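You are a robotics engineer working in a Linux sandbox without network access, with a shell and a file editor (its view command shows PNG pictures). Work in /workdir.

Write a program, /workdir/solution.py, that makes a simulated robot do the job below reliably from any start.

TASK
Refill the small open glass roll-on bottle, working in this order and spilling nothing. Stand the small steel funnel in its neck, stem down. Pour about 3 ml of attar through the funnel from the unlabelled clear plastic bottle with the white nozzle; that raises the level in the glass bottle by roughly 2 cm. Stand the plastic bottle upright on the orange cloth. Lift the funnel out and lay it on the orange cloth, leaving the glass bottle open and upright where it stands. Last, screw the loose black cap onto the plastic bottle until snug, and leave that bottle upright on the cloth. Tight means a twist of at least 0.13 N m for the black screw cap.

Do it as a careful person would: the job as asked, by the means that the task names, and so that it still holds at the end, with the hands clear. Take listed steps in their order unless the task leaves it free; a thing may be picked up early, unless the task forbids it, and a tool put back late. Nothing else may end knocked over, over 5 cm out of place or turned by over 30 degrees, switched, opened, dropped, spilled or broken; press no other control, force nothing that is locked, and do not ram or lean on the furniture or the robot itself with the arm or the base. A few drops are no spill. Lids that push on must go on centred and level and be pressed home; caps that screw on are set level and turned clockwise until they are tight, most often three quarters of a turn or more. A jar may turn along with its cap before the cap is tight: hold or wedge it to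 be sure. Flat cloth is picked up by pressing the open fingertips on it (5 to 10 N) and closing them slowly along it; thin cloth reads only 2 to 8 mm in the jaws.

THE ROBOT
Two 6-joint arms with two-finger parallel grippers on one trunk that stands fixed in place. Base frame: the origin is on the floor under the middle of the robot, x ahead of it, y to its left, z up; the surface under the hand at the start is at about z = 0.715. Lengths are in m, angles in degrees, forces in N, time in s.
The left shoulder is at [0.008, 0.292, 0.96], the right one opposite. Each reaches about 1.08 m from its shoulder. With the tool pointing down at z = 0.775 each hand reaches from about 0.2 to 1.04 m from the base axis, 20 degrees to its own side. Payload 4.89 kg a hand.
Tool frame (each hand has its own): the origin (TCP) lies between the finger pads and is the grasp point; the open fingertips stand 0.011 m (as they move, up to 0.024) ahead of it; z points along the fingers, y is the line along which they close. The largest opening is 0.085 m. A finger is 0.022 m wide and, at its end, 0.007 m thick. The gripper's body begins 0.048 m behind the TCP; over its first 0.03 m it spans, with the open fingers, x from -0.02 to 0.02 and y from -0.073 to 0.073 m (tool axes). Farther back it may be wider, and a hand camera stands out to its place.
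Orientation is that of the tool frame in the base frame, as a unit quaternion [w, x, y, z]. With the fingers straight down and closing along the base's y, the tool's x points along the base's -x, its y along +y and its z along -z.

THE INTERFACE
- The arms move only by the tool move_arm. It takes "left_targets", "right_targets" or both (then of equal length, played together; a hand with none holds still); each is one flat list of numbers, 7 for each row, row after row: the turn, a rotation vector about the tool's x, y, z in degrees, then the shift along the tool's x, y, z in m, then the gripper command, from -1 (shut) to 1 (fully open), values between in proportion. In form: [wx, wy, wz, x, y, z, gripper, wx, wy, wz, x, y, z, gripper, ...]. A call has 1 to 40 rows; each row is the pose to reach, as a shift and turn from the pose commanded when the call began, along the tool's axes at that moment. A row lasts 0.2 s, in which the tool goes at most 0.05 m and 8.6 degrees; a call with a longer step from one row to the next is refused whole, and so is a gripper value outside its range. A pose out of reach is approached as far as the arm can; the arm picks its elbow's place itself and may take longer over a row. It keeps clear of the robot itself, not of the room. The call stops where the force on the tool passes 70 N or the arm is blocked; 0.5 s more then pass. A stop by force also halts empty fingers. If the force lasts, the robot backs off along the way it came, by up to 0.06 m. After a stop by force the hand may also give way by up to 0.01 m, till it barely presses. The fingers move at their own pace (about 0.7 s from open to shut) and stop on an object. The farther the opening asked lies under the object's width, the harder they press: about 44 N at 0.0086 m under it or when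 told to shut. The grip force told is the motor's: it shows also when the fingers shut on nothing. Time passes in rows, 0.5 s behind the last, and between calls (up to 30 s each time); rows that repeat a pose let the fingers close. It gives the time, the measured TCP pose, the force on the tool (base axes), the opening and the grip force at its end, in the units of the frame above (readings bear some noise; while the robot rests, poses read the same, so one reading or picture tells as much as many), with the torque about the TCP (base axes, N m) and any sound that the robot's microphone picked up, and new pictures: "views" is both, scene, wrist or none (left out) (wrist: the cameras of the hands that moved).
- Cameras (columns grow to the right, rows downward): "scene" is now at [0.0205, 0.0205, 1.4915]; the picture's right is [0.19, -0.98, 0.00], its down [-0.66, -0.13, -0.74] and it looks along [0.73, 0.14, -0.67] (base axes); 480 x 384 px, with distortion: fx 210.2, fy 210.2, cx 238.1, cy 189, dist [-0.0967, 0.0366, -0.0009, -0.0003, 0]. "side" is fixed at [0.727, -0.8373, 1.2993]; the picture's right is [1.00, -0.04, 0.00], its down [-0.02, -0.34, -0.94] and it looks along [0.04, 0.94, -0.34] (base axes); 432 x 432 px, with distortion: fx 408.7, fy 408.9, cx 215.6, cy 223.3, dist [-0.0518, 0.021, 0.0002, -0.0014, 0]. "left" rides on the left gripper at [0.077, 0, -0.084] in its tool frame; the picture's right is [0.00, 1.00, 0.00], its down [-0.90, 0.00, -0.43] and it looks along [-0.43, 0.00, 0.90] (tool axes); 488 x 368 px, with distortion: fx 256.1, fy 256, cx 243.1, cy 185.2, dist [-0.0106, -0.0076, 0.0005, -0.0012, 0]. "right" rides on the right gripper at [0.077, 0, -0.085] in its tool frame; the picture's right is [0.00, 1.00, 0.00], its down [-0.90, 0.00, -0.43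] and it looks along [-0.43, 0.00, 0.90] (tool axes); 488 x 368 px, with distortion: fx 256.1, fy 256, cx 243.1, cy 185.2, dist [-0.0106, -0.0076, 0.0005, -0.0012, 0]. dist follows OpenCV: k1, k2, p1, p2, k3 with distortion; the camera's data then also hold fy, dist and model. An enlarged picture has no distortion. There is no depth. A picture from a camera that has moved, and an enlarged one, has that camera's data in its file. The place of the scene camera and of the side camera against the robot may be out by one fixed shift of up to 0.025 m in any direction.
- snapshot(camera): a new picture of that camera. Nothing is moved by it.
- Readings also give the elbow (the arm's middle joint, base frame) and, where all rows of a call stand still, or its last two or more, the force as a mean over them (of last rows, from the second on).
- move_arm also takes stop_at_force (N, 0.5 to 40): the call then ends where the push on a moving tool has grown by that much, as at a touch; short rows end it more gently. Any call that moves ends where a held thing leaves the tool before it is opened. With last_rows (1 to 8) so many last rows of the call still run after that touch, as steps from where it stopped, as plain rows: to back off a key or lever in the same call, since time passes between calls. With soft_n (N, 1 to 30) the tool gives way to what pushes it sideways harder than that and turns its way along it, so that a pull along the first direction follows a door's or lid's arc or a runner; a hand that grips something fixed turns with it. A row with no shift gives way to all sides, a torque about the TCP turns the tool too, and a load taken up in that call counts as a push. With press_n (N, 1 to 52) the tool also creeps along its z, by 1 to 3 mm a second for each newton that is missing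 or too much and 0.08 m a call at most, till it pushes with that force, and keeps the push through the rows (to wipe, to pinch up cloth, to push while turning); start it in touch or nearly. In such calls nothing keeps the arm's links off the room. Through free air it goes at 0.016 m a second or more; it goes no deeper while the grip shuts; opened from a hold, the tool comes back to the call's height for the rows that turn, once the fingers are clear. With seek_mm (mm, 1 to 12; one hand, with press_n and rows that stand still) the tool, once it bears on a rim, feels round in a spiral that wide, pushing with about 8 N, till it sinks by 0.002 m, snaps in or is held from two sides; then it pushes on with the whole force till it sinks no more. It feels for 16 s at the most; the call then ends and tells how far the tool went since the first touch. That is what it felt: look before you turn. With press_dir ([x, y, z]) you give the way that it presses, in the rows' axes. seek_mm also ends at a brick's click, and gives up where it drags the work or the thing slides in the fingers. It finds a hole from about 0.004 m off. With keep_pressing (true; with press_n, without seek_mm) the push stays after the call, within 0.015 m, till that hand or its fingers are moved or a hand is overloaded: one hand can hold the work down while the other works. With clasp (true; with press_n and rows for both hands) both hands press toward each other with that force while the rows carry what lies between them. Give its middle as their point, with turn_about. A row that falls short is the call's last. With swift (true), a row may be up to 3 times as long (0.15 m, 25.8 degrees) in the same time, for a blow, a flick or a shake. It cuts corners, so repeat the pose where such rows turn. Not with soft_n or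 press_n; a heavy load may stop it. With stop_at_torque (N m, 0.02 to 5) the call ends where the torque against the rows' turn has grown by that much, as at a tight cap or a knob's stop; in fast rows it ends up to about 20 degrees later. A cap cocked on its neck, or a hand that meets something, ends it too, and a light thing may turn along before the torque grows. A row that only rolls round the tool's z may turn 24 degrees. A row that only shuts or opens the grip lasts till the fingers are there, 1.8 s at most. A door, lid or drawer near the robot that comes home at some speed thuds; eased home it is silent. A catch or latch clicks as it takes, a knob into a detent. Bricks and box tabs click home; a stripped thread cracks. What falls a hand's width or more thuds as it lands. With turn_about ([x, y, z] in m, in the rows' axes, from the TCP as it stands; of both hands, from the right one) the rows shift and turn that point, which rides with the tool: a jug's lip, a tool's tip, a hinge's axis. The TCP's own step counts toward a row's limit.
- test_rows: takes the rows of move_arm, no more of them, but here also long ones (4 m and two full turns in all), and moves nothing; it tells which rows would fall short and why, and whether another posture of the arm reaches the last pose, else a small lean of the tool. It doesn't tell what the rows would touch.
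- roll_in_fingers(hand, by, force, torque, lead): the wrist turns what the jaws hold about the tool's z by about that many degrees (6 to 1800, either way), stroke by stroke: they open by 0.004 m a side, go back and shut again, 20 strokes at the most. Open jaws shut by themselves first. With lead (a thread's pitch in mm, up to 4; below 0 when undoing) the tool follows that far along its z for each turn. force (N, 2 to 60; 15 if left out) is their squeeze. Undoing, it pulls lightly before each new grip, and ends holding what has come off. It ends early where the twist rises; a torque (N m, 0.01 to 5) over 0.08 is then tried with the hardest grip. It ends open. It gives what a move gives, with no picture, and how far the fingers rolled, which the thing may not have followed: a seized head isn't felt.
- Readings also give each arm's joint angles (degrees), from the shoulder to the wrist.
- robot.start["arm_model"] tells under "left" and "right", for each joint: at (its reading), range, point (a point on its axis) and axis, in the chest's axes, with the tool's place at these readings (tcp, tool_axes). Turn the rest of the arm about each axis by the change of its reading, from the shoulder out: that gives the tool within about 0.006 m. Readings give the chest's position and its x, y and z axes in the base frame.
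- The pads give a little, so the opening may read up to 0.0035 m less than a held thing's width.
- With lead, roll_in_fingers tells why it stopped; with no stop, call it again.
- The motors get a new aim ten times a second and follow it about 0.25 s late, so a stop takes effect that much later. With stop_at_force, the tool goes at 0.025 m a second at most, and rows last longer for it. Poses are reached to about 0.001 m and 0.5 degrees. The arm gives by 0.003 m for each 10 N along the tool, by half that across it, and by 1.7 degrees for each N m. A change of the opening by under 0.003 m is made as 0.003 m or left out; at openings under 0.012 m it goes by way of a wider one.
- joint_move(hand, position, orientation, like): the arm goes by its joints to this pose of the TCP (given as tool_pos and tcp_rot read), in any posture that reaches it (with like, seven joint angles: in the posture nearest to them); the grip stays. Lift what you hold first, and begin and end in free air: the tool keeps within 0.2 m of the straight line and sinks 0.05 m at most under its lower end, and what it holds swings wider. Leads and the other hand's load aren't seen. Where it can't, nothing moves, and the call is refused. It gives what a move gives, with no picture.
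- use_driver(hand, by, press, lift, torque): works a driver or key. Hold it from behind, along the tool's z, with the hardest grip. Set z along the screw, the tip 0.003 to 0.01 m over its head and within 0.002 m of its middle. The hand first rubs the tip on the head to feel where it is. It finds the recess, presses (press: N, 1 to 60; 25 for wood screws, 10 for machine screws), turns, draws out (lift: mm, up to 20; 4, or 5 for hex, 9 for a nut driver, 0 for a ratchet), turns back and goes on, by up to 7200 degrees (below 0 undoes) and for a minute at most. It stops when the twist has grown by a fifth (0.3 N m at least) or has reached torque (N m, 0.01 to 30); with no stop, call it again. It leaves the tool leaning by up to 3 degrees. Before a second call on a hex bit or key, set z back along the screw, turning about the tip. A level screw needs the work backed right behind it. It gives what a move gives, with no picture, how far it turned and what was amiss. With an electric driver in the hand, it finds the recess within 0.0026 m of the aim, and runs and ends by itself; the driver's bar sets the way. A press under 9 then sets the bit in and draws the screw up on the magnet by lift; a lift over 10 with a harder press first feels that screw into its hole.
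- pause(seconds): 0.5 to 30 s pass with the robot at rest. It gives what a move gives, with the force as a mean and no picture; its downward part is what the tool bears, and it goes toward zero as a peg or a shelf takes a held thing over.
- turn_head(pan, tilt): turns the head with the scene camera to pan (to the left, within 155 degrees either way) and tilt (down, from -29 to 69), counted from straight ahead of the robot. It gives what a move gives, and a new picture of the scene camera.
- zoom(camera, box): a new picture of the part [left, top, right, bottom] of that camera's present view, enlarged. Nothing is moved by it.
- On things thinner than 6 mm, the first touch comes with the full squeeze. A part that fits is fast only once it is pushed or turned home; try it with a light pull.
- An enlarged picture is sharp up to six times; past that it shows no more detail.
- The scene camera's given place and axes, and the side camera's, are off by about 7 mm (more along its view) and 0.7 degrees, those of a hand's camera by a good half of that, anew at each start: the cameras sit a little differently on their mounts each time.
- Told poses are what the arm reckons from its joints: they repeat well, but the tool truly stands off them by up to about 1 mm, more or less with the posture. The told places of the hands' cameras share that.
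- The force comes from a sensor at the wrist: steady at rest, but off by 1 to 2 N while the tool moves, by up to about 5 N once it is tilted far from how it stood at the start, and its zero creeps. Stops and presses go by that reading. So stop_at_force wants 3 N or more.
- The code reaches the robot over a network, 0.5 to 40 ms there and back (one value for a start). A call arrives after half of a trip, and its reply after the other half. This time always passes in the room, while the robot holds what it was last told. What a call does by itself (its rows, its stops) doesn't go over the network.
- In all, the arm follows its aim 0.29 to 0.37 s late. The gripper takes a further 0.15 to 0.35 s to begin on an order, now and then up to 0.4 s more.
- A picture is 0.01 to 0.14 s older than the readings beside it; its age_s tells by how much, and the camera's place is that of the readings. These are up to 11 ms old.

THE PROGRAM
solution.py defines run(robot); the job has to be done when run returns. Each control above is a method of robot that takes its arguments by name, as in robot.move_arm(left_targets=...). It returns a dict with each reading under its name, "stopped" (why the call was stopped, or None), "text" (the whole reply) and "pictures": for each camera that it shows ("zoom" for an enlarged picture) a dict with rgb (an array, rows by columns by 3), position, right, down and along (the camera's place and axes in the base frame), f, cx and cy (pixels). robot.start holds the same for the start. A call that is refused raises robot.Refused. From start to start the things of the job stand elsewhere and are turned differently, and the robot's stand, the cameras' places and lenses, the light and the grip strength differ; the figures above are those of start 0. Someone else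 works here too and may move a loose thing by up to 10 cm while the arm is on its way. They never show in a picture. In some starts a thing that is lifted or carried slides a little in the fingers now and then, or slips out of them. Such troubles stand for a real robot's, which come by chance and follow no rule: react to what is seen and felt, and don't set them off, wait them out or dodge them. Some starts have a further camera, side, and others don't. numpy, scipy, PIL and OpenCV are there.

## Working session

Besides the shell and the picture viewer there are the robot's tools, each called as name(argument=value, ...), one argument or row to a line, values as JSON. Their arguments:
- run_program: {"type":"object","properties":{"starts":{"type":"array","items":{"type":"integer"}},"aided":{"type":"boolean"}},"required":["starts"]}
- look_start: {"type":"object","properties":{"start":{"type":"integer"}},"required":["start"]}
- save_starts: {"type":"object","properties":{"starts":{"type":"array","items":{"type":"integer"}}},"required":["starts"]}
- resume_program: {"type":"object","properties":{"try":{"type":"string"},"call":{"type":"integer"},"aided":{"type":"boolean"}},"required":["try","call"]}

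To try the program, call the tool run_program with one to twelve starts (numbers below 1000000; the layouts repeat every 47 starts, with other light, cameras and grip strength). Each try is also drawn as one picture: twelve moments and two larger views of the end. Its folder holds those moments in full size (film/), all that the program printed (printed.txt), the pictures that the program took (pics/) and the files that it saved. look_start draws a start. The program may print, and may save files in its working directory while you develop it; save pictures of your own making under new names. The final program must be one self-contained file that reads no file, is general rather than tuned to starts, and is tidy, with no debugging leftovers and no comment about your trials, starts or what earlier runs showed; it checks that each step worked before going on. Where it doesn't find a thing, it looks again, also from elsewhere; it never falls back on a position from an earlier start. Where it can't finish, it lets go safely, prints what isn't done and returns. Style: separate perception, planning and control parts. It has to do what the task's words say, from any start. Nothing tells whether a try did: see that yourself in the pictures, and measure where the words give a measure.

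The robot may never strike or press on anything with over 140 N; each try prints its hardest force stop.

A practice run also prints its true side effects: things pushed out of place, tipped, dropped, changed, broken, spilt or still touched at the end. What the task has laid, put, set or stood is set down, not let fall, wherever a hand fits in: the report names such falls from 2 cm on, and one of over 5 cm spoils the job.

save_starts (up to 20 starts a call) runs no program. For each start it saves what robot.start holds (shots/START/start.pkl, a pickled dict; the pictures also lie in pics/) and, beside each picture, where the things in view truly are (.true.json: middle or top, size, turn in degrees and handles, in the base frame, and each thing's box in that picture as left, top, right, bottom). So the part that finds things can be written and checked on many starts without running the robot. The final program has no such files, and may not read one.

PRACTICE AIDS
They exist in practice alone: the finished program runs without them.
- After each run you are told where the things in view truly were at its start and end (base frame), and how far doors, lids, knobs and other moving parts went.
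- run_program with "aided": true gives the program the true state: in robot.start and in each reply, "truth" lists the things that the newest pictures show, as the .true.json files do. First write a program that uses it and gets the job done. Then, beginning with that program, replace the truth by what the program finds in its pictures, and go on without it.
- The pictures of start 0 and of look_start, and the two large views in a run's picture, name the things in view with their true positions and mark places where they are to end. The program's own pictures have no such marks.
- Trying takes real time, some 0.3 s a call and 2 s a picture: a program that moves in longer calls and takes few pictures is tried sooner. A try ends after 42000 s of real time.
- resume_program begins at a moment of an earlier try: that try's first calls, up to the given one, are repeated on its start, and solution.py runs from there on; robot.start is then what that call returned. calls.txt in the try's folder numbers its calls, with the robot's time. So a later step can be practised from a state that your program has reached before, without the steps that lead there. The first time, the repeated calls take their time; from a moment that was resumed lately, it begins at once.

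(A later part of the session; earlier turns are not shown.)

```bash
cd /workdir && cat src/b2_shapes.py
```

```text
# ======================================================================================
# Perception: finding round things by their outlines
# ======================================================================================

class Shape:
    """A solid of revolution: its profile and the circles that show on it, as (radius, height) in mm."""

    def __init__(self, name, profile, circles, redness, sure, rests):
        """Redness weighs edges in the red layer; a score of sure tells the thing; it can rest at these tilts."""
        self.name, self.redness, self.sure, self.rests = name, redness, sure, rests
        profile, circles = np.array(profile) / 1000, np.array(circles) / 1000
        self.radius, self.height = profile.max(0)
        walls = []
        for low, high in zip(profile, profile[1:]):
            count = round(norm(high - low) / 0.002)
            slope = (high[0] - low[0]) / max(high[1] - low[1], 1e-4)
            walls += [(*(low + (high - low) * (k + 0.5) / count), slope) for k in range(count)]
        self.walls = np.array(walls)
        self.rings = np.array([(r, h, angle) for r, h in circles
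                               for angle in np.linspace(0, 2 * math.pi, 8 + int(r / 0.0006), endpoint=False)])
        self.discs = np.vstack([profile, self.walls[:, :2]])
        around = np.linspace(0, 2 * math.pi, 16, endpoint=False)
        self.surface = np.array([(r * math.cos(a), r * math.sin(a), h)
                                 for r, h in np.vstack([profile, self.walls[1::3, :2]]) for a in around])

    def outline(self, pose, eye):
        """Points on the edges that are seen from the eye, and the edges' directions there."""
        eye = pose.local(eye)
        r, h, slope = self.walls.T
        cosine = (r + slope * (eye[2] - h)) / (math.hypot(eye[0], eye[1]) + 1e-9)
        r, h, slope, cosine = (np.tile(v[np.abs(cosine) < 0.97], 2) for v in (r, h, slope, cosine))
        angle = math.atan2(eye[1], eye[0]) + np.repeat([1, -1], len(r) // 2) * np.arccos(cosine)
        ring_r, ring_h, ring_angle = self.rings.T
        points = np.vstack([np.column_stack([r * np.cos(angle), r * np.sin(angle), h]),
                            np.column_stack([ring_r * np.cos(ring_angle), ring_r * np.sin(ring_angle), ring_h])])
        ways = np.vstack([np.column_stack([slope * np.cos(angle), slope * np.sin(angle), np.ones_like(h)]),
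                          np.column_stack([-np.sin(ring_angle), np.cos(ring_angle), 0 * ring_h])])
        seen = ~self.hides(points, eye, -0.0004)
        return pose.at(points[seen]), ways[seen] @ pose.R.T

    def hides(self, points, eye, margin):
        """Which points lie behind the thing; all is given in its own axes."""
        part = (self.discs[:, 1] - points[:, 2:]) / (eye[2] - points[:, 2:] + 1e-9)
        cut = points[:, None, :2] + part[..., None] * (eye[:2] - points[:, None, :2])
        return ((part > 1e-4) & (part < 1) & (np.linalg.norm(cut, axis=2) < self.discs[:, 0] + margin)).any(1)

    def rested(self, R, place):
        """The pose, turned by R, with its middle over the place and its lowest point on it."""
        lowest = (self.surface @ R[2]).min()
        return Pose(place - flat(R[:, 2]) * self.height / 2 - lowest * UP, R)


GLASS = Shape("glass bottle", [(8.8, 0), (8.8, 51), (6.6, 55), (6.6, 66)],
              [(8.6, 0), (6.6, 66), (5.2, 66)], 0.1, 0.19, ())
FUNNEL = Shape("funnel", [(3.5, 0), (3.5, 16), (19.5, 39), (19.5, 40)],
               [(19.5, 40), (19.4, 39.9)], 0.5, 0.27, (68, 180))
PLASTIC = Shape("plastic bottle",
                [(22.7, 0), (22.7, 70), (11.5, 76), (11.5, 78), (10, 79), (10, 94), (3.5, 94), (2.7, 103)],
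                [(22.5, 0), (11.5, 77), (10, 94)], 0.2, 0.18, (90,))
CAP = Shape("cap", [(13, 0), (13, 26)], [(13, 0), (13, 26)], 1.0, 0.36, (90,))
SHAPES = (CAP, PLASTIC, GLASS, FUNNEL)
FUNNEL_SEAT = 0.049
CAP_SEAT = 0.084
# What can sit on what, and how high over its foot.
MOUNTS = {FUNNEL: (GLASS, FUNNEL_SEAT), CAP: (PLASTIC, CAP_SEAT)}


def edge_field(view, redness, grain):
    """How clearly, and which way, edges run at each pixel (as doubled angles), with a layer of ones.

    Blue less a share of red is nearly even over the cloth's pattern, so clear things show in it.
    """
    key = (redness, grain)
    if key not in view.fields:
        layers = view.rgb @ np.array([[-0.2, 1], [0, 0], [1, 0]], np.float32)
        gx, gy = gradients(layers, max(0.8, 0.6 * grain))
        power = gx ** 2 + gy ** 2
        weights = (np.array([1, redness]) / (6 * np.median(power[::3, ::3], (0, 1)) + 1e-3)).astype(np.float32)
        field = np.dstack([(gx ** 2 - gy ** 2) @ weights, 2 * gx * gy @ weights]) / (power @ weights + 1)[..., None]
        view.fields[key] = np.dstack([blur(field, grain), np.ones(power.shape[:2], np.float32)])
    return view.fields[key]


def out_of_sight(points, eye, hands, things):
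    """Which points the hands (pose and opening) or the things (shape to pose) hide from the eye."""
    hidden = np.zeros(len(points), bool)
    for pose, opening in hands:
        start, end = pose.local(points)[:, None], pose.local(eye)
        low, high = hand_boxes(opening)[:, :-1] if norm(end) < 0.125 else hand_boxes(opening)
        a, b = (low - start) / (end - start + 1e-9), (high - start) / (end - start + 1e-9)
        hidden |= (np.maximum(np.minimum(a, b).max(2), 0) < np.minimum(np.maximum(a, b).min(2), 1)).any(1)
    for shape, pose in things.items():
        hidden |= shape.hides(pose.local(points), pose.local(eye), 0.001)
    return hidden


def without(things, *shapes):
    return {shape: pose for shape, pose in things.items() if shape not in shapes}


def moved(pose, pivot, step):
    """The pose after a step: a shift, then a small turn about the pivot."""
    return pose.turned(spin(step[3:]), pivot).shifted(step[:3])


class Outline:
    """A thing's outline in some views, ready to be tried at many poses near the given one."""

    def __init__(self, shape, pose, views, tolerance, things):
        self.pivot = pose.along(shape.height / 2)
        self.parts, self.count = [], 0
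        for view in views:
            if not view.shows(self.pivot, -0.07 / view.pixel_size(self.pivot)):
                continue
            points, ways = shape.outline(pose, view.camera.p)
            hidden = out_of_sight(points, view.camera.p, view.hands, without(things, shape))
            self.count = max(self.count, len(points))
            points, ways = points[~hidden], ways[~hidden]
            if len(points) < 4:
                continue
            along = view.project(points + 0.001 * ways) - view.project(points)
            doubled = 2 * np.arctan2(along[:, 1], along[:, 0])
            lens = view.K @ view.camera.R.T
            motions = np.vstack([np.broadcast_to(np.eye(3)[:, None], (3, *points.shape)),
                                 np.cross(np.eye(3)[:, None], points - self.pivot)]) @ lens.T
            grain = 2 ** (round(2 * math.log2(max(tolerance / view.pixel_size(self.pivot), 0.7))) / 2)
            self.parts.append((edge_field(view, shape.redness, grain),
                               ((points - view.camera.p) @ lens.T).astype(np.float32),
                               motions.reshape(6, -1).astype(np.float32),
                               -np.column_stack([np.cos(doubled), np.sin(doubled), 0 * doubled]).astype(np.float32)))

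    def scores(self, steps):
        """For each step, how well the pictures' edges bear the outline out: 0 by chance, 1 at best."""
        total, seen = np.zeros((2, len(steps)))
        for field, points, motions, normals in self.parts:
            v = points + (steps.astype(np.float32) @ motions).reshape(len(steps), -1, 3)
            found = sample(field, v[..., :2] / np.maximum(v[..., 2:], 1e-3))
            total += found.reshape(len(steps), -1) @ normals.ravel()
            seen += found[..., 2].sum(1)
        return total / (seen + 0.3 * self.count + 1e-9)


def freedoms(shape, pose, shifts, turns=(), about=None):
    """Steps of one standard deviation: shifts in m, and turns in degrees about a point (the foot if left out)."""
    arm = pose.along(shape.height / 2) - (pose.p if about is None else about)
    return np.array([np.append(v, np.zeros(3)) for v in shifts]
                    + [np.append(cross(w, arm), w) for w in np.radians(turns)])


def fit(shape, pose, views, free, things, finest=0.0003):
    """The pose, within the freedoms, that the pictures bear out best, and its score."""
    random = np.random.default_rng(0)
    pivot, sizes = pose.along(shape.height / 2), np.array([1, 1, 1] + [shape.height / 3] * 3)
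    mean, spread = np.zeros(len(free)), np.eye(len(free))
    tolerance = 0.003
    for count in [1500] * 2 + [400] * 10:
        reach = np.sqrt(np.diag(free.T @ spread @ free)) * sizes
        tolerance = max(finest, min(0.85 * tolerance, 0.4 * np.sort(reach)[-2]))
        outline = Outline(shape, moved(pose, pivot, mean @ free), views, tolerance, things)
        tries = random.multivariate_normal(np.zeros(len(free)), spread, count)
        tries[0] = 0
        merit = outline.scores(tries @ free) - 0.002 * ((mean + tries) ** 2).sum(1)
        best = tries[np.argsort(-merit)[:24]]
        weights = 0.88 ** np.arange(24)
        shift = weights @ best / weights.sum()
        spread = 0.15 * spread + 1.2 * np.cov(best.T, aweights=weights)
        mean = mean + shift
    pose = moved(pose, pivot, mean @ free)
    return pose, support(shape, pose, views, things)


def support(shape, pose, views, things):
    return Outline(shape, pose, views, 0.0007, things).scores(np.zeros((1, 6)))[0]


def leaning(azimuth, tilt):
    return turn(UP, azimuth) @ turn((0, 1, 0), tilt)


def fit_resting(shape, pose, views, things, shift, tilt):
    """Fit a thing that rests on the cloth, and may be off by about that shift and tilt."""
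    turns = [tilt * v for v in across(pose.z)]
    if 45 < pose.tilt < 135:
        turns = [(0, 0, 3 * tilt), tilt * unit(cross(pose.z, UP))]
    return fit(shape, pose, views, freedoms(shape, pose, np.diag([shift, shift, 0.001]), turns), things)


def fit_held(shape, pose, tool, views, things):
    """Fit a thing in the fingers. It is taken to have slid or swung between the pads only if that shows clearly."""
    x, y, z = tool.R.T
    fits = [fit(shape, pose, views, freedoms(shape, pose, [slide * x, 0.001 * y, slide * z],
                                             [pivot * y, 0.3 * pivot * cross(y, pose.z)], tool.p), things)
            for slide, pivot in ((0.002, 0.5), (0.003, 4.0), (0.007, 10.0))]
    return max(zip(fits, (0.0, 0.03, 0.04)), key=lambda entry: entry[0][1] - entry[1])[0]


def find(shape, places, views, things, tilts):
    """The best pose of a thing that rests near one of the places with one of the tilts, and its score."""
    cell = plane_grid(np.array([0.001, 0.001, 0.0]), (0.024, 0.024), 0.002).reshape(-1, 3)
    turns = [leaning(azimuth, tilt) for tilt in tilts for azimuth in (range(0, 360, 15) if 0 < tilt < 180 else [0])]
    peaks = []
    for place, R in itertools.product(places, turns):
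        pose = shape.rested(R, place)
        scores = Outline(shape, pose, views, 0.001, things).scores(np.hstack([cell, 0 * cell]))
        peaks.append((scores.max(), pose.shifted(cell[scores.argmax()])))
    peaks.sort(key=lambda peak: -peak[0])
    return max((fit_resting(shape, pose, views, things, 0.002, 2.0) for _, pose in peaks[:3]),
               key=lambda found: found[1], default=(None, 0.0))


def register(view, shape, pose, things):
    """Shift the camera so that the top of a thing shows exactly where it is taken to be."""
    top = pose.along(shape.height)
    ray = unit(top - view.camera.p)
    free = freedoms(shape, pose, [0.0015 * v for v in across(ray)], [0.5 * ray], top)
    seen, score = fit(shape, pose, [view], free, things)
    if score > 0.6 * shape.sure:
        view.camera = view.camera.shifted(top - seen.along(shape.height))


def pale_spots(views, middle, half):
    """Places just over the cloth that nearly all views show paler than cloth: something lies there."""
    grid = plane_grid(middle + 0.006 * UP, half, 0.004)
    votes, seen = np.zeros((2, *grid.shape[:2]))
    for view in views:
        if view.orange.any():
            pale = blur(view.rgb[..., 2] - 0.2 * view.rgb[..., 0], 1.5) / np.median(view.rgb[view.orange, 0])
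            votes += sample((pale > np.median(pale[view.orange]) + 0.15).astype(np.float32), view.project(grid))
            seen += view.shows(grid)
    return grid[votes > 0.85 * np.maximum(seen, 2)]


def mounted(things, shape):
    base, seat = MOUNTS[shape]
    return shape in things and base in things and norm(things[shape].p - things[base].along(seat)) < 0.015


def find_all(views, middle, half, known, carried):
    """The things that rest on the cloth or on each other, and points on whatever else lies there."""
    found = dict(carried)
    cells = plane_grid(middle + (0.01, 0.01, 0), half, 0.046).reshape(-1, 3)

    def settle(shape, pose, score):
        if score >= shape.sure:
            found[shape] = pose

    def wanted():
        return [shape for shape in SHAPES if shape not in found]

    for shape in wanted():
        if shape in known:
            settle(shape, *fit_resting(shape, known[shape], views, found, 0.003, 2.0))
    for shape in wanted():
        settle(shape, *find(shape, cells, views, found, (0,)))
    for shape in wanted():
        base, seat = MOUNTS.get(shape, (None, 0.0))
        if base in found:
            settle(shape, *fit_resting(shape, found[base] * Pose(seat * UP), views, found, 0.002, 3.0))
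    for shape in wanted():
        settle(shape, *find(shape, cells, views, found, shape.rests))
    things = {shape: fit_resting(shape, pose, views, found, 0.001, 1.0)[0]
              for shape, pose in without(found, *carried).items()}
    litter = pale_spots(views, middle, np.array(half) - 0.015)
    for shape, pose in things.items():
        litter = litter[cdist(litter[:, :2], pose.at(shape.surface)[:, :2]).min(1) > 0.012]
    return things, np.vstack([litter, litter + 0.008 * UP])


def surface_profile(view, glass):
    """How grey a level disc inside the glass bottle looks at each height; the attar's surface is grey."""
    disc = np.array([(x, y, 0) for x, y in itertools.product(np.linspace(-1, 1, 9), repeat=2) if x * x + y * y < 1.1])
    points = (glass.p + LEVELS[:, None] * glass.z)[:, None] + 0.006 * disc
    red, _, blue = cv2.split(sample(blur(view.rgb, 1.0), view.project(points)))
    return ((blue + 10) / (red + 10)).mean(1)


LEVELS = np.arange(0.0, 0.05, 0.00025)


def attar_level(view, glass, low, high):
    """The height of the attar's surface between two bounds, and how clearly it stands out."""
    profile = surface_profile(view, glass)
    sight = unit(view.camera.p - glass.along(0.02))
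    width = 0.0015 + 0.011 * sight[2] / norm(flat(sight))
    peak = profile - np.maximum(np.interp(LEVELS + width, LEVELS, profile), np.interp(LEVELS - width, LEVELS, profile))
    best = np.argmax(np.where((LEVELS >= low) & (LEVELS <= high), peak, -1))
    return LEVELS[best], peak[best]
```

```bash
cd /workdir && cat src/c1_kinematics.py src/c2_planner.py
```

```text
# ======================================================================================
# Planning: kinematics and clearances
# ======================================================================================

FULL_OPENING = 0.085
NO_POINTS = np.zeros((0, 3))


class Arm:
    """Closed-form kinematics of one arm. The left arm is the mirror image of the right one."""

    def __init__(self, start, hand):
        model = start["arm_model"][hand]
        points, axes = np.array(model["point"]), np.array(model["axis"])
        n = unit(axes[1])
        self.mirror = np.array([1.0, -side_of(hand), 1.0])
        self.base = points[0] + start["chest position"]
        self.upper, self.fore = (norm(v - n * (v @ n)) for v in (points[3] - points[1], points[4] - points[3]))
        self.offset = abs((points[5] - points[0]) @ n)
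        self.link = abs((points[6] - points[5]) @ unit(axes[5]))
        self.tool = abs((model["tcp"] - points[5]) @ unit(axes[6]))
        self.low, self.high = (np.delete(model["range"], 2, 0) + [4.0, -4.0]).T

    def solve(self, pose, flipped):
        """Joint angles that reach the pose with some travel to spare, or None."""
        z, x = self.mirror * pose.z, self.mirror * pose.R[:, 0]
        wrist = self.mirror * (pose.p - self.base) - self.tool * z
        radius = math.hypot(wrist[0], wrist[1])
        if radius < 2 * self.offset:
            return None
        q1 = math.atan2(wrist[1], wrist[0]) - math.asin(self.offset / radius)
        ahead, n = np.array([math.cos(q1), math.sin(q1), 0.0]), np.array([-math.sin(q1), math.cos(q1), 0.0])
        link = cross(z, n)
        sine = -norm(link) if flipped else norm(link)
        if abs(sine) < 0.3:
            return None
        link /= sine
        end = wrist - self.link * link
        out, up = end @ ahead, end[2]
        cosine = (out ** 2 + up ** 2 - self.upper ** 2 - self.fore ** 2) / (2 * self.upper * self.fore)
        if abs(cosine) > 0.975:
            return None
        q3 = math.acos(cosine)
        q2 = math.atan2(out, up) - math.atan2(self.fore * math.sin(q3), self.upper + self.fore * cosine)
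        q4 = q2 + q3 + math.pi / 2 - math.atan2(link @ ahead, link[2])
        q = np.degrees([q1, q2, q3, q4, math.atan2(sine, z @ n), math.atan2(cross(x, link) @ z, -link @ x)])
        middle = (self.low[3] + self.high[3]) / 2
        q[3] = middle + wrap(q[3] - middle)
        return q if np.all(q > self.low) and np.all(q < self.high) else None

    def forward(self, q):
        """The tool's pose and the corners of the arm from the shoulder to the wrist."""
        q1, q2, q3, q4, q5, q6 = np.radians(q)
        ahead, n = np.array([math.cos(q1), math.sin(q1), 0.0]), np.array([-math.sin(q1), math.cos(q1), 0.0])
        upper, fore, link = (math.sin(a) * ahead + math.cos(a) * UP for a in (q2, q2 + q3, q2 + q3 - q4 + math.pi / 2))
        z = math.cos(q5) * n + math.sin(q5) * cross(n, link)
        x = -math.cos(q6) * link - math.sin(q6) * cross(z, link)
        steps = [self.offset * n, self.upper * upper, -self.offset * n, self.fore * fore, self.offset * n,
                 self.link * link, self.tool * z]
        corners = np.cumsum(steps, 0) * self.mirror + self.base
        x, z = self.mirror * x, self.mirror * z
        return Pose(corners[-1], np.column_stack([x, cross(z, x), z])), corners

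    def spare(self, q):
        """How much farther the arm could stretch."""
        return self.upper + self.fore - math.sqrt(self.upper ** 2 + self.fore ** 2
                                                  + 2 * self.upper * self.fore * math.cos(math.radians(q[2])))

    def bearing(self, point):
        """The azimuth of the arm's own plane when it reaches for the point."""
        v = self.mirror * (point - self.base)
        return self.mirror[1] * (azimuth_of(v) - math.degrees(math.asin(self.offset / norm(flat(v)))))


# Balls that cover an arm: the link, the place along it and the radius.
ARM_BALLS = np.array([(0, 0.6, 0.06), (0, 0.8, 0.06), (0, 1, 0.07), (1, 1, 0.07), (2, 0.2, 0.05), (2, 0.35, 0.05),
                      (2, 0.5, 0.05), (2, 0.65, 0.05), (2, 0.8, 0.05), (2, 1, 0.06), (3, 0.5, 0.05), (3, 1, 0.06),
                      (4, 0.5, 0.048), (4, 1, 0.06), (5, 0.17, 0.043)])


def arm_balls(corners):
    link, part = ARM_BALLS[:, 0].astype(int), ARM_BALLS[:, 1:2]
    return corners[link] * (1 - part) + corners[link + 1] * part, ARM_BALLS[:, 2]


@functools.lru_cache(64)
def hand_boxes(opening):
    """Boxes in tool axes that cover the hand, as low and high corners; the fingers come first."""
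    y = opening / 2
    s = 0.013 * (1 - (max(opening - 0.008, 0.0) / 0.077) ** 2)
    wide = 0.062 + 0.15 * opening
    boxes = []
    for low, high in (((-0.011, y, s - 0.026), (0.011, y + 0.014, s + 0.011)),
                      ((-0.016, y, s - 0.045), (0.016, y + 0.034, s - 0.026)),
                      ((-0.02, y, -0.05), (0.02, min(y + 0.044, wide), s - 0.045))):
        boxes += [(low, high), ((low[0], -high[1], low[2]), (high[0], -low[1], high[2]))]
    boxes += [((-0.02, -wide, -0.098), (0.02, wide, -0.048)),
              ((-0.036, -0.036, -0.19), (0.036, 0.036, -0.096)),
              ((-0.054, -0.017, -0.122), (-0.03, 0.017, -0.08)),
              ((0.036, -0.014, -0.124), (0.1, 0.014, -0.08))]
    return np.array(boxes).transpose(1, 0, 2)


@functools.lru_cache(64)
def hand_points(opening):
    """Points all over the hand's boxes."""
    grids = [np.meshgrid(*(np.linspace(a, b, 2 + int((b - a) / 0.022)) for a, b in zip(low, high)))
             for low, high in zip(*hand_boxes(opening))]
    return np.vstack([np.stack(g, -1).reshape(-1, 3) for g in grids])


def box_distance(points, low, high):
    """Signed distance from each point to the nearest box."""
    d = np.maximum(low - points[:, None], points[:, None] - high)
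    return (np.sqrt((np.maximum(d, 0) ** 2).sum(2)) + np.minimum(d.max(2), 0)).min(1)



class Limb(namedtuple("Limb", "hand arm seat flipped opening load")):
    """An arm as it is set: its camera's seat, the wrist's side, the opening and points on what it holds."""

    def at(self, pose):
        q = self.arm.solve(pose, self.flipped)
        return None if q is None else Posture(self, q)

    def through(self, poses):
        """Postures along the poses, or None if the arm cannot pass through them smoothly."""
        postures = []
        for pose in poses:
            posture = self.at(pose)
            if posture is None or (postures and np.abs(posture.q - postures[-1].q).max() > 100):
                return None
            postures.append(posture)
        return postures

    def opened(self, opening):
        return self._replace(opening=opening, load=NO_POINTS)


class Posture:
    """A limb at some joint angles, as balls round the arm and boxes round the hand."""

    def __init__(self, limb, q):
        self.limb, self.q = limb, q
        self.pose, corners = limb.arm.forward(q)
        self.centres, self.radii = arm_balls(corners)
        self.hull, self.load = self.pose.at(hand_points(limb.opening)), self.pose.at(limb.load)

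    def distance(self, points, radii=0.0):
        """The gap to some points or balls, exact up to some centimetres."""
        gap = ((cdist(points, self.centres) - self.radii).min(1) - radii).min(initial=0.1)
        local = self.pose.local(points)
        near = np.linalg.norm(local + 0.08 * UP, axis=1) < 0.16 + radii
        gaps = box_distance(local[near], *hand_boxes(self.limb.opening))
        gap = min(gap, (gaps - (radii[near] if np.ndim(radii) else radii)).min(initial=0.1))
        return min(gap, (cdist(points, self.load).min(1, initial=0.2) - radii).min(initial=0.1))

    def gap_to(self, rival):
        return min(min(a.distance(np.vstack([b.hull, b.load])), a.distance(b.centres, b.radii))
                   for a, b in ((self, rival), (rival, self)))

    def strain(self):
        """A cost, in mm of clearance, for a nearly stretched arm and for a wrist near its limits."""
        return (250 * max(0.0, 0.04 - self.limb.arm.spare(self.q)) + 0.03 * abs(abs(self.q[4]) - 90)
                + 0.1 * max(0.0, abs(abs(self.q[4]) - 90) - 50) + 0.02 * max(0.0, abs(self.q[5]) - 100))


# ======================================================================================
# Planning: grasps, places, lookouts and routes
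# ======================================================================================

# How a thing is held: its width, the opening asked, how far out on the pads its axis lies,
# and the heights, pitches and rolls to choose from, the best first.
Grip = namedtuple("Grip", "shape width squeeze depth heights pitches rolls")
FUNNEL_GRIP = Grip(FUNNEL, 0.040, 0.034, 0.011, (0.039,), (45, 35, 55, 25, 68), (0, 180))
POURING_GRIP = Grip(PLASTIC, 0.045, 0.038, 0.007, (0.046, 0.058), (80, 72, 88), (180,))
STEADYING_GRIP = Grip(PLASTIC, 0.045, 0.037, 0.013, (0.058,), (88, 80), (180,))
SHIFTING_GRIP = Grip(PLASTIC, 0.045, 0.038, 0.007, (0.058,), (45, 35, 20), (0, 180))
CAP_GRIP = Grip(CAP, 0.026, 0.019, 0.012, (0.018,), (15, 25, 5, 35, 45), (0, 180))
PLAY = 0.022
SPINS = range(0, 360, 15)
LEAST_CLEARANCE = 0.004

# A move to a pose, the pose from which the open hand comes or to which it leaves, and the merit in mm of clearance.
Move = namedtuple("Move", "merit limb pose away")
Pour = namedtuple("Pour", "merit azimuth way postures")
Capping = namedtuple("Capping", "merit holder swing")


def best(options):
    return max((option for option in options if option), key=lambda option: option.merit, default=None)


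def park_pose(hand, flipped):
    if flipped:
        return Pose([0.7, 0.36 * side_of(hand), 1.14], tool_axes(-15 * side_of(hand), 80, 180))
    return Pose([0.56, 0.36 * side_of(hand), 1.18], tool_axes(0, 10))


def looking(limb, eye, target, roll):
    """The tool's pose that has the camera at the eye and the target in the picture, clear of the fingers."""
    ray = unit(target - eye)
    right = unit(cross(UP, ray))
    R = turn(ray, roll) @ turn(right, -15) @ np.column_stack([right, cross(ray, right), ray])
    return Pose(eye, R) * limb.seat.inv()


def pouring_pose(in_hand, mouth, azimuth, way, tilt):
    """The tool's pose as the bottle is rolled over, one way or the other, with its nozzle coming over the mouth."""
    ahead = in_hand.R[2]
    upright = turn(UP, azimuth - azimuth_of(ahead))
    R = turn(heading(azimuth), way * tilt) @ upright
    back, above = np.interp(tilt, (0, 75), (0.075, 0)), np.interp(tilt, (0, 75, 90, 105), (0.055, 0.045, 0.021, 0.014))
    tip = mouth + above * UP + (back + 0.002) * way * heading(azimuth + 90)
    return Pose(tip - PLASTIC.height * R[:, 2], R) * in_hand.inv()


class Planner:
    """Plans in a scene: the cloth's flat top, the things that rest there, and points on small things lying about."""

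    def __init__(self, middle, half, things, litter):
        self.middle, self.half, self.things, self.litter = middle, half, things, litter
        self.obstacles = np.vstack([litter] + [pose.at(shape.surface) for shape, pose in things.items()])

    def supposing(self, things):
        return Planner(self.middle, self.half, things, self.litter)

    def headroom(self, points):
        """Height over the cloth, with a margin for taller things on the table far to either side."""
        beyond = (np.abs(points[:, 1] - self.middle[1]) > self.half[1] + 0.24) & (points[:, 0] > self.middle[0] - 0.1)
        return points[:, 2] - self.middle[2] - 0.1 * beyond

    def clearance(self, postures, rivals=(), enough=-1.0):
        """The least gap to the things, the cloth and the other arm; it gives up once that is under enough."""
        gap = 0.1
        for posture in postures:
            low = min(self.headroom(posture.hull).min(), (self.headroom(posture.centres) - posture.radii).min(),
                      self.headroom(posture.load).min(initial=0.1))
            gap = min(gap, 3 * low, posture.distance(self.obstacles), *(posture.gap_to(rival) for rival in rivals))
            if gap < enough:
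                break
        return gap

    def merit(self, postures, rivals=()):
        gap = self.clearance(postures, rivals, LEAST_CLEARANCE) if postures else 0.0
        if gap < LEAST_CLEARANCE:
            return None
        return 1000 * min(gap, 0.016) - max(posture.strain() for posture in postures)

    def move(self, limb, pose, bonus=0.0, rivals=()):
        """How the open hand best comes to a pose, or leaves it."""
        postures = limb.through([pose, pose.raised(0.025)])
        there = self.merit(postures, rivals)
        options = []
        for rise in (0.5, 1.5, 0.0) if there is not None else ():
            away = pose.shifted(0.07 * unit(rise * UP - pose.z))
            merit = self.merit(limb.through(pose.line_to(away, 0.025)), rivals)
            if merit is not None:
                options.append(Move(min(merit, there) + bonus, limb, pose, away))
                if merit >= there:
                    break
        return best(options)

    def grasps(self, grip, limbs):
        """All grasps of a thing, the best first, each with a label for its kind."""
        thing, around = self.things[grip.shape], self.supposing(without(self.things, grip.shape))
        options = []
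        for limb, flipped, height, pitch, roll in itertools.product(limbs, (False, True), *grip[4:]):
            bonus = -(grip.pitches.index(pitch) + grip.heights.index(height) + 2 * grip.rolls.index(roll)
                      + 3 * (flipped != limb.flipped) + 3 * flipped)
            for azimuth in SPINS:
                R = tool_axes(azimuth, pitch, roll)
                move = around.move(limb.opened(grip.width + PLAY)._replace(flipped=flipped),
                                   thing * Pose(height * UP - grip.depth * R[:, 2], R), bonus)
                if move:
                    options.append(((limb.hand, flipped, height, pitch, roll), move))
        return sorted(options, key=lambda option: -option[1].merit)

    def grasp(self, grip, limbs, sequel):
        """The best grasp, with an eye on what sequel(planner, limb, in_hand) plans for the thing once it is held."""
        after, chosen, tried = self.supposing(without(self.things, grip.shape)), None, set()
        for kind, move in self.grasps(grip, limbs):
            if chosen and move.merit + 16 <= chosen.merit:
                break
            if kind not in tried:
                tried.add(kind)
                plan = sequel(after, move.limb, move.pose.inv() * self.things[grip.shape])
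                chosen = best([chosen, plan and move._replace(merit=move.merit + plan.merit)])
        return chosen

    def spots(self, count, toward):
        """Places well inside the cloth with room round them, the best first, each with a bonus."""
        grid = plane_grid(self.middle, np.array(self.half) - (0.058, 0.08), 0.01).reshape(-1, 3)
        room = cdist(grid[:, :2], self.obstacles[:, :2]).min(1, initial=0.2)
        bonus = 150 * (np.minimum(room, 0.07) - 0.07) - 40 * np.linalg.norm(grid - toward, axis=1)
        spots = []
        for k in np.argsort(-bonus):
            if room[k] > 0.036 and len(spots) < count and all(norm(grid[k] - spot) > 0.035 for spot, _ in spots):
                spots.append((grid[k], bonus[k]))
        return spots

    def setting(self, limb, in_hand, target, bonus=0.0):
        """The best way to bring a held thing to the target, turned any way about its own axis."""
        return best(self.move(limb, target * Pose(np.zeros(3), turn(UP, azimuth)) * in_hand.inv(), bonus)
                    for azimuth in SPINS)

    def seating(self, limb, in_hand):
        glass = self.things[GLASS]
        return self.setting(limb, in_hand, Pose(glass.along(FUNNEL_SEAT), glass.R))

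    def standings(self, limb, in_hand):
        """Ways to stand a held thing on the cloth, the best first."""
        moves = [self.setting(limb, in_hand, Pose(spot), bonus) for spot, bonus in self.spots(16, self.middle - (0.2, 0, 0))]
        return sorted(filter(None, moves), key=lambda move: -move.merit)

    def placing(self, moves, shape, in_hand, plans):
        """Of the ways to put a held thing down, the one that leaves the best chances to the plans that follow."""
        options = []
        for move in moves[:10]:
            after = self.supposing({**self.things, shape: move.pose * in_hand})
            sequels = [plan(after) for plan in plans]
            options.append(move._replace(merit=move.merit + sum(plan.merit if plan else -50 for plan in sequels)))
            if best(options).merit > 22 + 10 * len(plans) - 2 * len(options):
                break
        return best(options)

    def layings(self, limb, in_hand, count):
        """Ways to lay the held funnel on its side, or nearly so, with the fingers beside it; the best first."""
        level = turn(UP, 90 - azimuth_of(in_hand.R[1]))
        moves = [best(self.move(limb, FUNNEL.rested(leaning(azimuth, way * tilt) @ level, spot) * in_hand.inv(),
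                                bonus + 0.3 * (tilt - 68))
                      for azimuth in range(0, 360, 20) for way in (1, -1) for tilt in (68, 60, 52))
                 for spot, bonus in self.spots(count, self.middle)]
        return sorted(filter(None, moves), key=lambda move: -move.merit)

    def pours(self, limb, in_hand):
        """Ways to pour into the funnel, the best first; the bottle had best lie on its own arm's side."""
        mouth, options = self.things[FUNNEL].along(FUNNEL.height), []
        for azimuth, way in itertools.product(range(-90, 91, 10), (1, -1)):
            postures = limb.opened(POURING_GRIP.width).through(
                pouring_pose(in_hand, mouth, azimuth, way, tilt) for tilt in (0, 25, 50, 75, 90, 105, 120, 135))
            merit = self.merit(postures)
            if merit is not None:
                options.append(Pour(merit + 2 * (way * side_of(limb.hand) - 1), azimuth, way, postures))
        return sorted(options, key=lambda option: -option.merit)

    def capping(self, limb, in_hand, holders):
        """A grasp that holds the bottle, and the widest clockwise swing of the cap's hand that stays clear of it."""
        bottle = self.things[PLASTIC]
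        free = self.supposing(without(self.things, PLASTIC))
        poses = [bottle * Pose(CAP_SEAT * UP, turn(UP, -azimuth)) * in_hand.inv() for azimuth in SPINS]
        postures = [limb.through([pose, pose.raised(0.035)]) for pose in poses]
        postures = [pair if free.merit(pair) is not None else None for pair in postures]
        options = []
        for holder in holders:
            rival = [holder.limb.opened(STEADYING_GRIP.width).at(holder.pose)]
            merits = [free.merit(pair, rival) for pair in postures]
            for first, count in itertools.product(range(len(poses)), (3, 4, 5, 6, 7)):
                run = [(first + k) % len(poses) for k in range(count)]
                if all(merits[k] is not None for k in run) and np.ptp([postures[k][0].q[5] for k in run]) < 200:
                    merit = min(holder.merit, *(merits[k] for k in run)) + 1.5 * (count - 7)
                    options.append(Capping(merit, holder, [poses[k] for k in run]))
        return best(options)

    def holders(self, limb):
        return [move for _, move in self.supposing(without(self.things, CAP)).grasps(STEADYING_GRIP, [limb])[:10]]

    def cap_grasp(self, limbs):
        holders = {other(limb.hand): self.holders(limb) for limb in limbs}
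        return self.grasp(CAP_GRIP, limbs, lambda planner, limb, in_hand: planner.capping(limb, in_hand, holders[limb.hand]))

    def lookout(self, limb, points, rivals, things, elevations, apart_from=None):
        """A pose from which the camera sees the points past the things and the other hand in all its postures."""
        target, options = points.mean(0), []
        for azimuth, elevation, distance, roll in itertools.product(
                range(-120, 121, 15), elevations, (0.2, 0.25, 0.32), (0, 180, 90, -90)):
            eye = target - distance * heading(azimuth, -elevation)
            posture = limb.at(looking(limb, eye, target, roll))
            if posture:
                apart = 90 if apart_from is None else abs(wrap(azimuth - apart_from))
                merit = (-posture.strain() - 30 * distance - 2 * elevations.index(elevation)
                         - 0.003 * (apart - 90) ** 2 - 2 * (abs(roll) == 90))
                options.append((merit, eye, posture))
        chosen = None
        for merit, eye, posture in sorted(options, key=lambda option: -option[0]):
            if chosen and merit <= chosen.merit:
                break
            if self.clearance([posture], rivals, 0.02) >= 0.02:
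                hands = [(p.pose, p.limb.opening) for p in [posture, *rivals[-3:]]]
                hidden = out_of_sight(points, eye, hands, things).mean()
                chosen = best([chosen, Move(merit - 40 * hidden, limb, posture.pose, None)])
        return chosen

    def route(self, start, goal, rivals):
        """Poses from a posture to a goal: as direct as can be, else over and back from what is in the way."""
        limb, end = start.limb, start.limb.at(goal)
        if end is None or self.clearance([end], rivals) < 0.001:
            return None
        needed = min(0.015, self.clearance([start, end], rivals) - 0.0015)
        outward = unit(flat(start.pose.p + goal.p - 2 * limb.arm.base))
        detours = itertools.product((0, 0.03, 0.07, 0.12, 0.2), (0, 0.03, 0.07, 0.12, 0.2), (0.0, 0.7))
        for first, last, back in sorted(detours, key=sum):
            a, b = start.pose.shifted(first * (UP - back * outward)), goal.shifted(last * (UP - back * outward))
            rise = limb.through(start.pose.line_to(a, 0.015)) if first else [start]
            fall = limb.through([b] + b.line_to(goal, 0.015))
            if rise and fall:
                postures = rise + sweep(rise[-1], fall[0]) + fall[1:]
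                if self.clearance(postures, rivals, needed) >= needed:
                    return [posture.pose for posture in postures]
        return None


def sweep(start, end):
    """Postures from one to another as the joints turn evenly, easing in and out."""
    def between(parts):
        return [Posture(start.limb, start.q + part * (end.q - start.q)) for part in parts]

    rough = [posture.pose for posture in between(np.linspace(0, 1, 9))]
    pace = max(max(norm(a.p - b.p) / 0.03, a.angle_to(b) / 6.5) for a, b in zip(rough, rough[1:]))
    count = math.ceil(8 * pace * math.pi / 2) + 1
    return between((1 - np.cos(np.arange(1, count + 1) * math.pi / count)) / 2)
```

```bash
cd /workdir && cat src/d_control.py src/e_bench.py
```

```text
# ======================================================================================
# Control
# ======================================================================================

def reconciled(aim, reached):
    """The aim, drawn toward the pose that was reached: a little within the arm's scatter, fully beyond it."""
    error = aim.inv() * reached
    shift, angle = (v * max(0.2, 1 - scatter / (norm(v) + 1e-9))
                    for v, scatter in ((error.p, 0.0006), (error.rotvec(), 0.005)))
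    return aim * Pose(shift, spin(angle))


class Rig:
    """The robot's calls in terms of poses, and its latest readings."""

    def __init__(self, robot):
        self.robot, self.reading, self.lenses = robot, dict(robot.start), robot.start["pictures"]
        self.arms = {hand: Arm(robot.start, hand) for hand in HANDS}
        self.seats = {hand: self.pose(hand).inv() * told_camera(self.lenses[hand]) for hand in HANDS}
        self.fixes = {camera: Pose(np.zeros(3)) for camera in self.lenses}
        self.asked = {hand: FULL_OPENING for hand in HANDS}
        self.aims = {hand: self.pose(hand) for hand in HANDS}

    def call(self, control, **arguments):
        try:
            reply = getattr(self.robot, control)(**arguments)
        except self.robot.Refused as refusal:
            raise Trouble(f"{control} was refused: {refusal}") from refusal
        self.reading.update(reply)
        return reply

    def pose(self, hand):
        w, *xyz = self.reading[hand + "_tcp_rot"]
        return Pose(self.reading[hand + "_tool_pos"], Rotation.from_quat([*xyz, w]).as_matrix())

    def joints(self, hand):
        return np.delete(self.reading[hand + "_joint angles"], 2)

    def opening(self, hand):
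        return self.reading[hand + "_opening"]

    def force(self, hand):
        return np.array(self.reading[hand + "_wrist_force"])

    def twist(self, hand, axis):
        """The torque on a hand about the z axis of a pose."""
        return (self.reading[hand + "_moment"] + cross(self.pose(hand).p - axis.p, self.force(hand))) @ axis.z

    def seat(self, hand):
        return self.seats[hand] * self.fixes[hand]

    def wait(self, seconds):
        self.call("pause", seconds=seconds)

    def play(self, hand, steps, **options):
        """Play poses that are counted from the tool's present aim. Gives the reason if the call was stopped."""
        grip = 2 * self.asked[hand] / FULL_OPENING - 1
        rows = [float(v) for step in steps for v in (*np.degrees(step.rotvec()), *step.p, grip)]
        stopped = self.call("move_arm", **{hand + "_targets": rows}, **options)["stopped"]
        self.aims[hand] = self.pose(hand) if stopped else reconciled(self.aims[hand] * steps[-1], self.pose(hand))
        return stopped

    def grip(self, hand, opening):
        if opening != self.asked[hand]:
            self.asked[hand] = opening
            self.play(hand, [Pose(np.zeros(3))] * 4)

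    def follow(self, hand, poses):
        """Move through the poses in free air, and make sure that the hand got there."""
        while poses:
            here = self.aims[hand]
            part = list(itertools.takewhile(lambda pose: here.angle_to(pose) < 150, poses[:39]))
            poses = poses[len(part):]
            stopped = self.play(hand, [here.inv() * pose for pose in part + part[-1:]])
            if stopped:
                raise Trouble(f"the {hand} hand was stopped: {stopped}")
            if norm(self.pose(hand).p - part[-1].p) > 0.01 or self.pose(hand).angle_to(part[-1]) > 3:
                raise Trouble(f"the {hand} hand fell short of its aim")

    def glide(self, hand, goal, step=0.012):
        self.follow(hand, self.aims[hand].line_to(goal, step, 4.0))

    def feel(self, hand, shift, force):
        """Move slowly until something is touched. Gives whether it was."""
        way = Pose(shift @ self.pose(hand).R)
        return bool(self.play(hand, Pose(np.zeros(3)).line_to(way, 0.0008), stop_at_force=force))

    def flip(self, hand, pose, flipped):
        """Go by the joints to a pose, with the wrist on the given side."""
        *xyz, w = Rotation.from_matrix(pose.R).as_quat().tolist()
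        like = np.insert(self.arms[hand].solve(pose, flipped), 2, 0.0).tolist()
        self.call("joint_move", hand=hand, position=pose.p.tolist(), orientation=[w, *xyz], like=like)
        self.aims[hand] = reconciled(pose, self.pose(hand))
        if (self.joints(hand)[4] < 0) != flipped:
            raise Trouble(f"the {hand} wrist did not turn over")

    def enlarged(self, camera, corner, size):
        box = [int(round(v)) for v in (*corner, *(corner + size))]
        picture = self.call("zoom", camera=camera, box=box)["pictures"]["zoom"]
        hands = [(self.pose(hand), round(self.opening(hand), 3)) for hand in HANDS]
        return View(picture, camera, self.fixes[camera], hands)

    def overview(self):
        return self.enlarged("scene", np.zeros(2), np.array(self.lenses["scene"]["rgb"].shape[1::-1]))

    def views(self, hand, points, least_zoom=1.0):
        """Pictures from a hand's camera, enlarged as far as they can be while they cover the points."""
        lens = self.lenses[hand]
        size = np.array(lens["rgb"].shape[1::-1])
        local = (self.pose(hand) * self.seat(hand)).local(points)
        pixels = np.clip(lens["f"] * local[:, :2] / np.maximum(local[:, 2:], 0.02) + (lens["cx"], lens["cy"]), 0, size)
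        low, span = pixels.min(0), np.ptp(pixels, axis=0)
        tile = size * np.clip((span / size).max(), 1 / 6, 1 / least_zoom)
        counts = np.maximum(np.ceil(span / tile - 0.2), 1).astype(int)
        middles = [low + span * (np.array(index) + 0.5) / counts for index in np.ndindex(*counts)]
        return [self.enlarged(hand, np.clip(middle - tile / 2, 0, size - tile), tile) for middle in middles]


# ======================================================================================
# Skills: looking, travelling, taking and putting
# ======================================================================================

Hold = namedtuple("Hold", "grip in_hand")
# Standpoints of the left camera for a look over the cloth: the eye and its aim from the cloth's middle, and the roll.
STANDPOINTS = (((-0.17, 0.19, 0.26), (0, 0.09, 0), 0), ((-0.27, 0.02, 0.24), (0, -0.1, 0), 0),
               ((-0.18, 0.1, 0.3), (0, 0, 0), -80))
CORNERS = np.array(list(itertools.product((-1, 1), repeat=3)))
LIFT = 0.025


def surroundings(shape, pose, margin=0.008):
    return (pose.at(shape.surface[::4])[:, None] + margin * CORNERS).reshape(-1, 3)


class Bench:
    """Keeps track of the things on the cloth and in the hands, and moves the hands among them."""

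    def __init__(self, robot):
        self.rig, self.planner, self.holds = Rig(robot), None, {}

    @property
    def things(self):
        return self.planner.things

    def note(self, shape, pose):
        self.planner = self.planner.supposing({**self.things, shape: pose})

    def holder_of(self, shape):
        return next((hand for hand, hold in self.holds.items() if hold.grip.shape is shape), None)

    def held(self, hand):
        return self.rig.pose(hand) * self.holds[hand].in_hand

    def everything(self):
        return {**self.things, **{hold.grip.shape: self.held(hand) for hand, hold in self.holds.items()}}

    def limb(self, hand):
        rig, hold = self.rig, self.holds.get(hand)
        load = hold.in_hand.at(hold.grip.shape.surface) if hold else NO_POINTS
        return Limb(hand, rig.arms[hand], rig.seat(hand), rig.joints(hand)[4] < 0, round(rig.opening(hand), 3), load)

    def limbs(self):
        return [self.limb(hand).opened(FULL_OPENING) for hand in HANDS]

    def posture(self, hand):
        return Posture(self.limb(hand), self.rig.joints(hand))

    # Travelling

    def go(self, hand, goal):
        """Take a hand to the goal by a clear route, if need be by way of its parking place."""
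        for retreat in (False, True):
            if retreat:
                self.park(hand)
            route = self.planner.route(self.posture(hand), goal, [self.posture(other(hand))])
            if route:
                return self.rig.follow(hand, route)
        raise Trouble(f"the {hand} hand has no clear route")

    def park(self, hand, flipped=None):
        start = self.posture(hand)
        goal = park_pose(hand, start.limb.flipped)
        if norm(goal.p - start.pose.p) > 0.02:
            route = self.planner.route(start, goal, [self.posture(other(hand))])
            if not route:
                raise Trouble(f"the {hand} hand has no clear way out")
            self.rig.follow(hand, route)
        if flipped not in (None, start.limb.flipped):
            self.rig.flip(hand, park_pose(hand, flipped), flipped)

    def bring(self, limb, goal):
        """Take a hand to the goal with its wrist on the planned side."""
        if limb.flipped != self.limb(limb.hand).flipped:
            self.park(limb.hand, limb.flipped)
        self.go(limb.hand, goal)

    # Looking

    def find_cloth(self):
        for head in (None, (0, 35), (35, 35), (-35, 35)):
            if head:
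                self.rig.call("turn_head", pan=head[0], tilt=head[1])
            guess = spot_cloth(self.rig.overview())
            if guess is not None:
                return guess
        raise Trouble("the orange cloth was not found")

    def scan(self, hand):
        """Pictures of all the cloth from several standpoints of one hand."""
        middle, mirror = self.planner.middle, np.array([1, side_of(hand), 1])
        if other(hand) not in self.holds:
            self.park(other(hand))
        self.park(hand, False)
        self.rig.grip(hand, FULL_OPENING)
        space = middle + (CORNERS + UP) * (*self.planner.half, 0.04)
        standpoints = []
        for eye, aim, roll in STANDPOINTS:
            pose = looking(self.limb(hand), middle + mirror * eye, middle + mirror * aim, side_of(hand) * roll)
            route = self.planner.route(self.posture(hand), pose, [self.posture(other(hand))])
            if route:
                self.rig.follow(hand, route)
                standpoints.append(self.rig.views(hand, space, 2.0))
        return standpoints

    def survey(self):
        """Find the cloth, the cameras' true seats and all the things."""
        self.planner = Planner(self.find_cloth(), (0.16, 0.23), {}, NO_POINTS)
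        standpoints = [views for hand in HANDS for views in self.scan(hand)]
        fixes, top = calibrate(standpoints, self.planner.middle)
        self.rig.fixes.update(fixes)
        low, high = top.min(0), top.max(0)
        self.planner = Planner((low + high) / 2, (high - low)[:2] / 2, {}, NO_POINTS)
        self.take_stock(sum(standpoints, []))

    def look_round(self):
        """Find all the things anew; a second hand looks too if one is missed."""
        views = []
        for hand in sorted(set(HANDS) - set(self.holds), key=lambda hand: (self.limb(hand).flipped, hand)):
            views += sum(self.scan(hand), [])
            if not self.take_stock(views):
                return

    def take_stock(self, views):
        """Update the scene from pictures of all the cloth. Gives the things that were not found."""
        planner = self.planner
        carried = {hold.grip.shape: self.held(hand) for hand, hold in self.holds.items()}
        things, litter = find_all(views, planner.middle, planner.half, planner.things, carried)
        self.planner = Planner(planner.middle, planner.half, things, litter)
        return [shape for shape in SHAPES if shape not in things and shape not in carried]

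    def watch(self, hand, shape, shift=0.003, tilt=1.0):
        """Look closely at a resting thing, and make sure that it is still there."""
        views = self.rig.views(hand, surroundings(shape, self.things[shape], 0.008 + shift))
        pose, score = fit_resting(shape, self.things[shape], views, self.everything(), shift, tilt)
        if score < 0.8 * shape.sure:
            raise Trouble(f"the {shape.name} is not where it was")
        self.note(shape, pose)

    def check_hold(self, hand):
        grip = self.holds[hand].grip
        if abs(self.rig.opening(hand) - grip.width) > 0.004:
            raise Trouble(f"the {grip.shape.name} is not in the fingers")

    def sight_held(self, hand, views):
        """See how the held thing sits in the fingers now."""
        self.check_hold(hand)
        grip, tool = self.holds[hand].grip, self.rig.pose(hand)
        pose, score = fit_held(grip.shape, self.held(hand), tool, views, self.everything())
        if score < 0.8 * grip.shape.sure:
            raise Trouble(f"the {grip.shape.name} is not seen in the fingers")
        self.holds[hand] = Hold(grip, tool.inv() * pose)

    def inspect(self, hand):
        self.sight_held(hand, self.rig.views(hand, surroundings(self.holds[hand].grip.shape, self.held(hand))))

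    def post(self, hand, points, rivals, hiders, elevations, apart_from=None):
        """Send a free hand to where its camera sees the points."""
        limb = self.limb(hand).opened(FULL_OPENING)
        for flipped in (limb.flipped, not limb.flipped):
            lookout = self.planner.lookout(limb._replace(flipped=flipped), points, rivals, hiders, elevations, apart_from)
            if lookout and lookout.merit > -30:
                self.rig.grip(hand, FULL_OPENING)
                return self.bring(lookout.limb, lookout.pose)
        raise Trouble(f"the {hand} hand finds no place to watch from")

    def sight_pair(self, hand, base):
        """See with both cameras how the held thing lies against a resting one."""
        shape = self.holds[hand].grip.shape
        points = np.vstack([surroundings(shape, self.held(hand), 0.005), surroundings(base, self.things[base], 0.005)])
        views = [view for eye in HANDS for view in self.rig.views(eye, points)]
        pose, score = fit_resting(base, self.things[base], views, self.everything(), 0.002, 0.5)
        if score < 0.8 * base.sure:
            raise Trouble(f"the {base.name} is not where it was")
        self.note(base, pose)
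        for view in views:
            register(view, base, pose, self.everything())
        self.sight_held(hand, views)

    def aligned(self, hand, target):
        """The tool's pose that has the held thing at the target, turned no more than need be."""
        held = self.held(hand)
        return self.rig.pose(hand).turned(swing(held.z, target.z), held.p).shifted(target.p - held.p)

    def line_up(self, hand, base, height, tolerance):
        """Bring the held thing onto the axis of a resting one, at a height over its foot."""
        for _ in range(6):
            self.sight_pair(hand, base)
            held, target = self.held(hand), self.things[base] * Pose(height * UP)
            error = target.local(held.p)
            self.rig.glide(hand, self.aligned(hand, target), 0.005)
            if norm(flat(error)) < tolerance and abs(error[2]) < 0.004 and angle_between(held.z, target.z) < 3:
                return
        raise Trouble(f"the {self.holds[hand].grip.shape.name} could not be lined up")

    # Taking and putting

    def grasp(self, grip, move):
        """Come up to a thing, keeping it in sight, and close the fingers on it."""
        hand, shape, planned = move.limb.hand, grip.shape, self.things[grip.shape]
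        height = planned.local(move.pose.along(grip.depth))[2]
        self.rig.grip(hand, move.limb.opening)
        self.bring(move.limb, move.away)
        for left in (0.5, 0.0, 0.0):
            self.watch(hand, shape)
            seen = self.things[shape]
            goal = move.pose.turned(swing(planned.z, seen.z), planned.along(height))
            goal = goal.shifted(seen.along(height) - planned.along(height) + left * (move.away.p - move.pose.p))
            self.rig.glide(hand, goal)
        self.rig.grip(hand, grip.squeeze)
        if abs(self.rig.opening(hand) - grip.width) > 0.004:
            raise Trouble(f"the fingers missed the {shape.name}")

    def take(self, grip, move):
        """Grasp a thing and lift it. Gives the hand."""
        hand, shape = move.limb.hand, grip.shape
        self.park(other(hand))
        self.grasp(grip, move)
        tool, pose = self.rig.pose(hand), self.things[shape]
        self.holds[hand] = Hold(grip, tool.inv() * pose)
        self.planner = self.planner.supposing(without(self.things, shape))
        self.rig.glide(hand, tool.shifted(LIFT * (pose.z if pose.tilt < 10 else UP)), 0.005)
        self.inspect(hand)
        return hand

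    def let_go(self, hand, grip, away):
        """Open the fingers and draw them back by the given shift."""
        self.rig.grip(hand, grip.width + PLAY)
        if hand in self.holds:
            self.note(grip.shape, self.held(hand))
            del self.holds[hand]
        self.rig.glide(hand, self.rig.pose(hand).shifted(away))

    def put(self, move):
        """Set the held thing down on the cloth by feel, and see that it stays."""
        hand = move.limb.hand
        grip, target = self.holds[hand].grip, move.pose * self.holds[hand].in_hand
        self.park(other(hand))
        self.go(hand, move.pose.raised(LIFT))
        self.inspect(hand)
        self.rig.glide(hand, self.aligned(hand, target.raised(0.006)), 0.005)
        if not any(self.rig.feel(hand, -depth * UP, 3.0) for depth in (0.012, 0.005)):
            raise Trouble(f"the {grip.shape.name} did not touch down")
        self.check_hold(hand)
        self.let_go(hand, grip, move.away.p - move.pose.p)
        if grip.shape is FUNNEL:
            held = self.things[FUNNEL]
            resting = leaning(azimuth_of(held.z), FUNNEL.rests[0])
            self.note(FUNNEL, FUNNEL.rested(resting, flat(held.along(FUNNEL.height / 2)) + self.planner.middle[2] * UP))
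        self.watch(hand, grip.shape, 0.004, 2.0)
```

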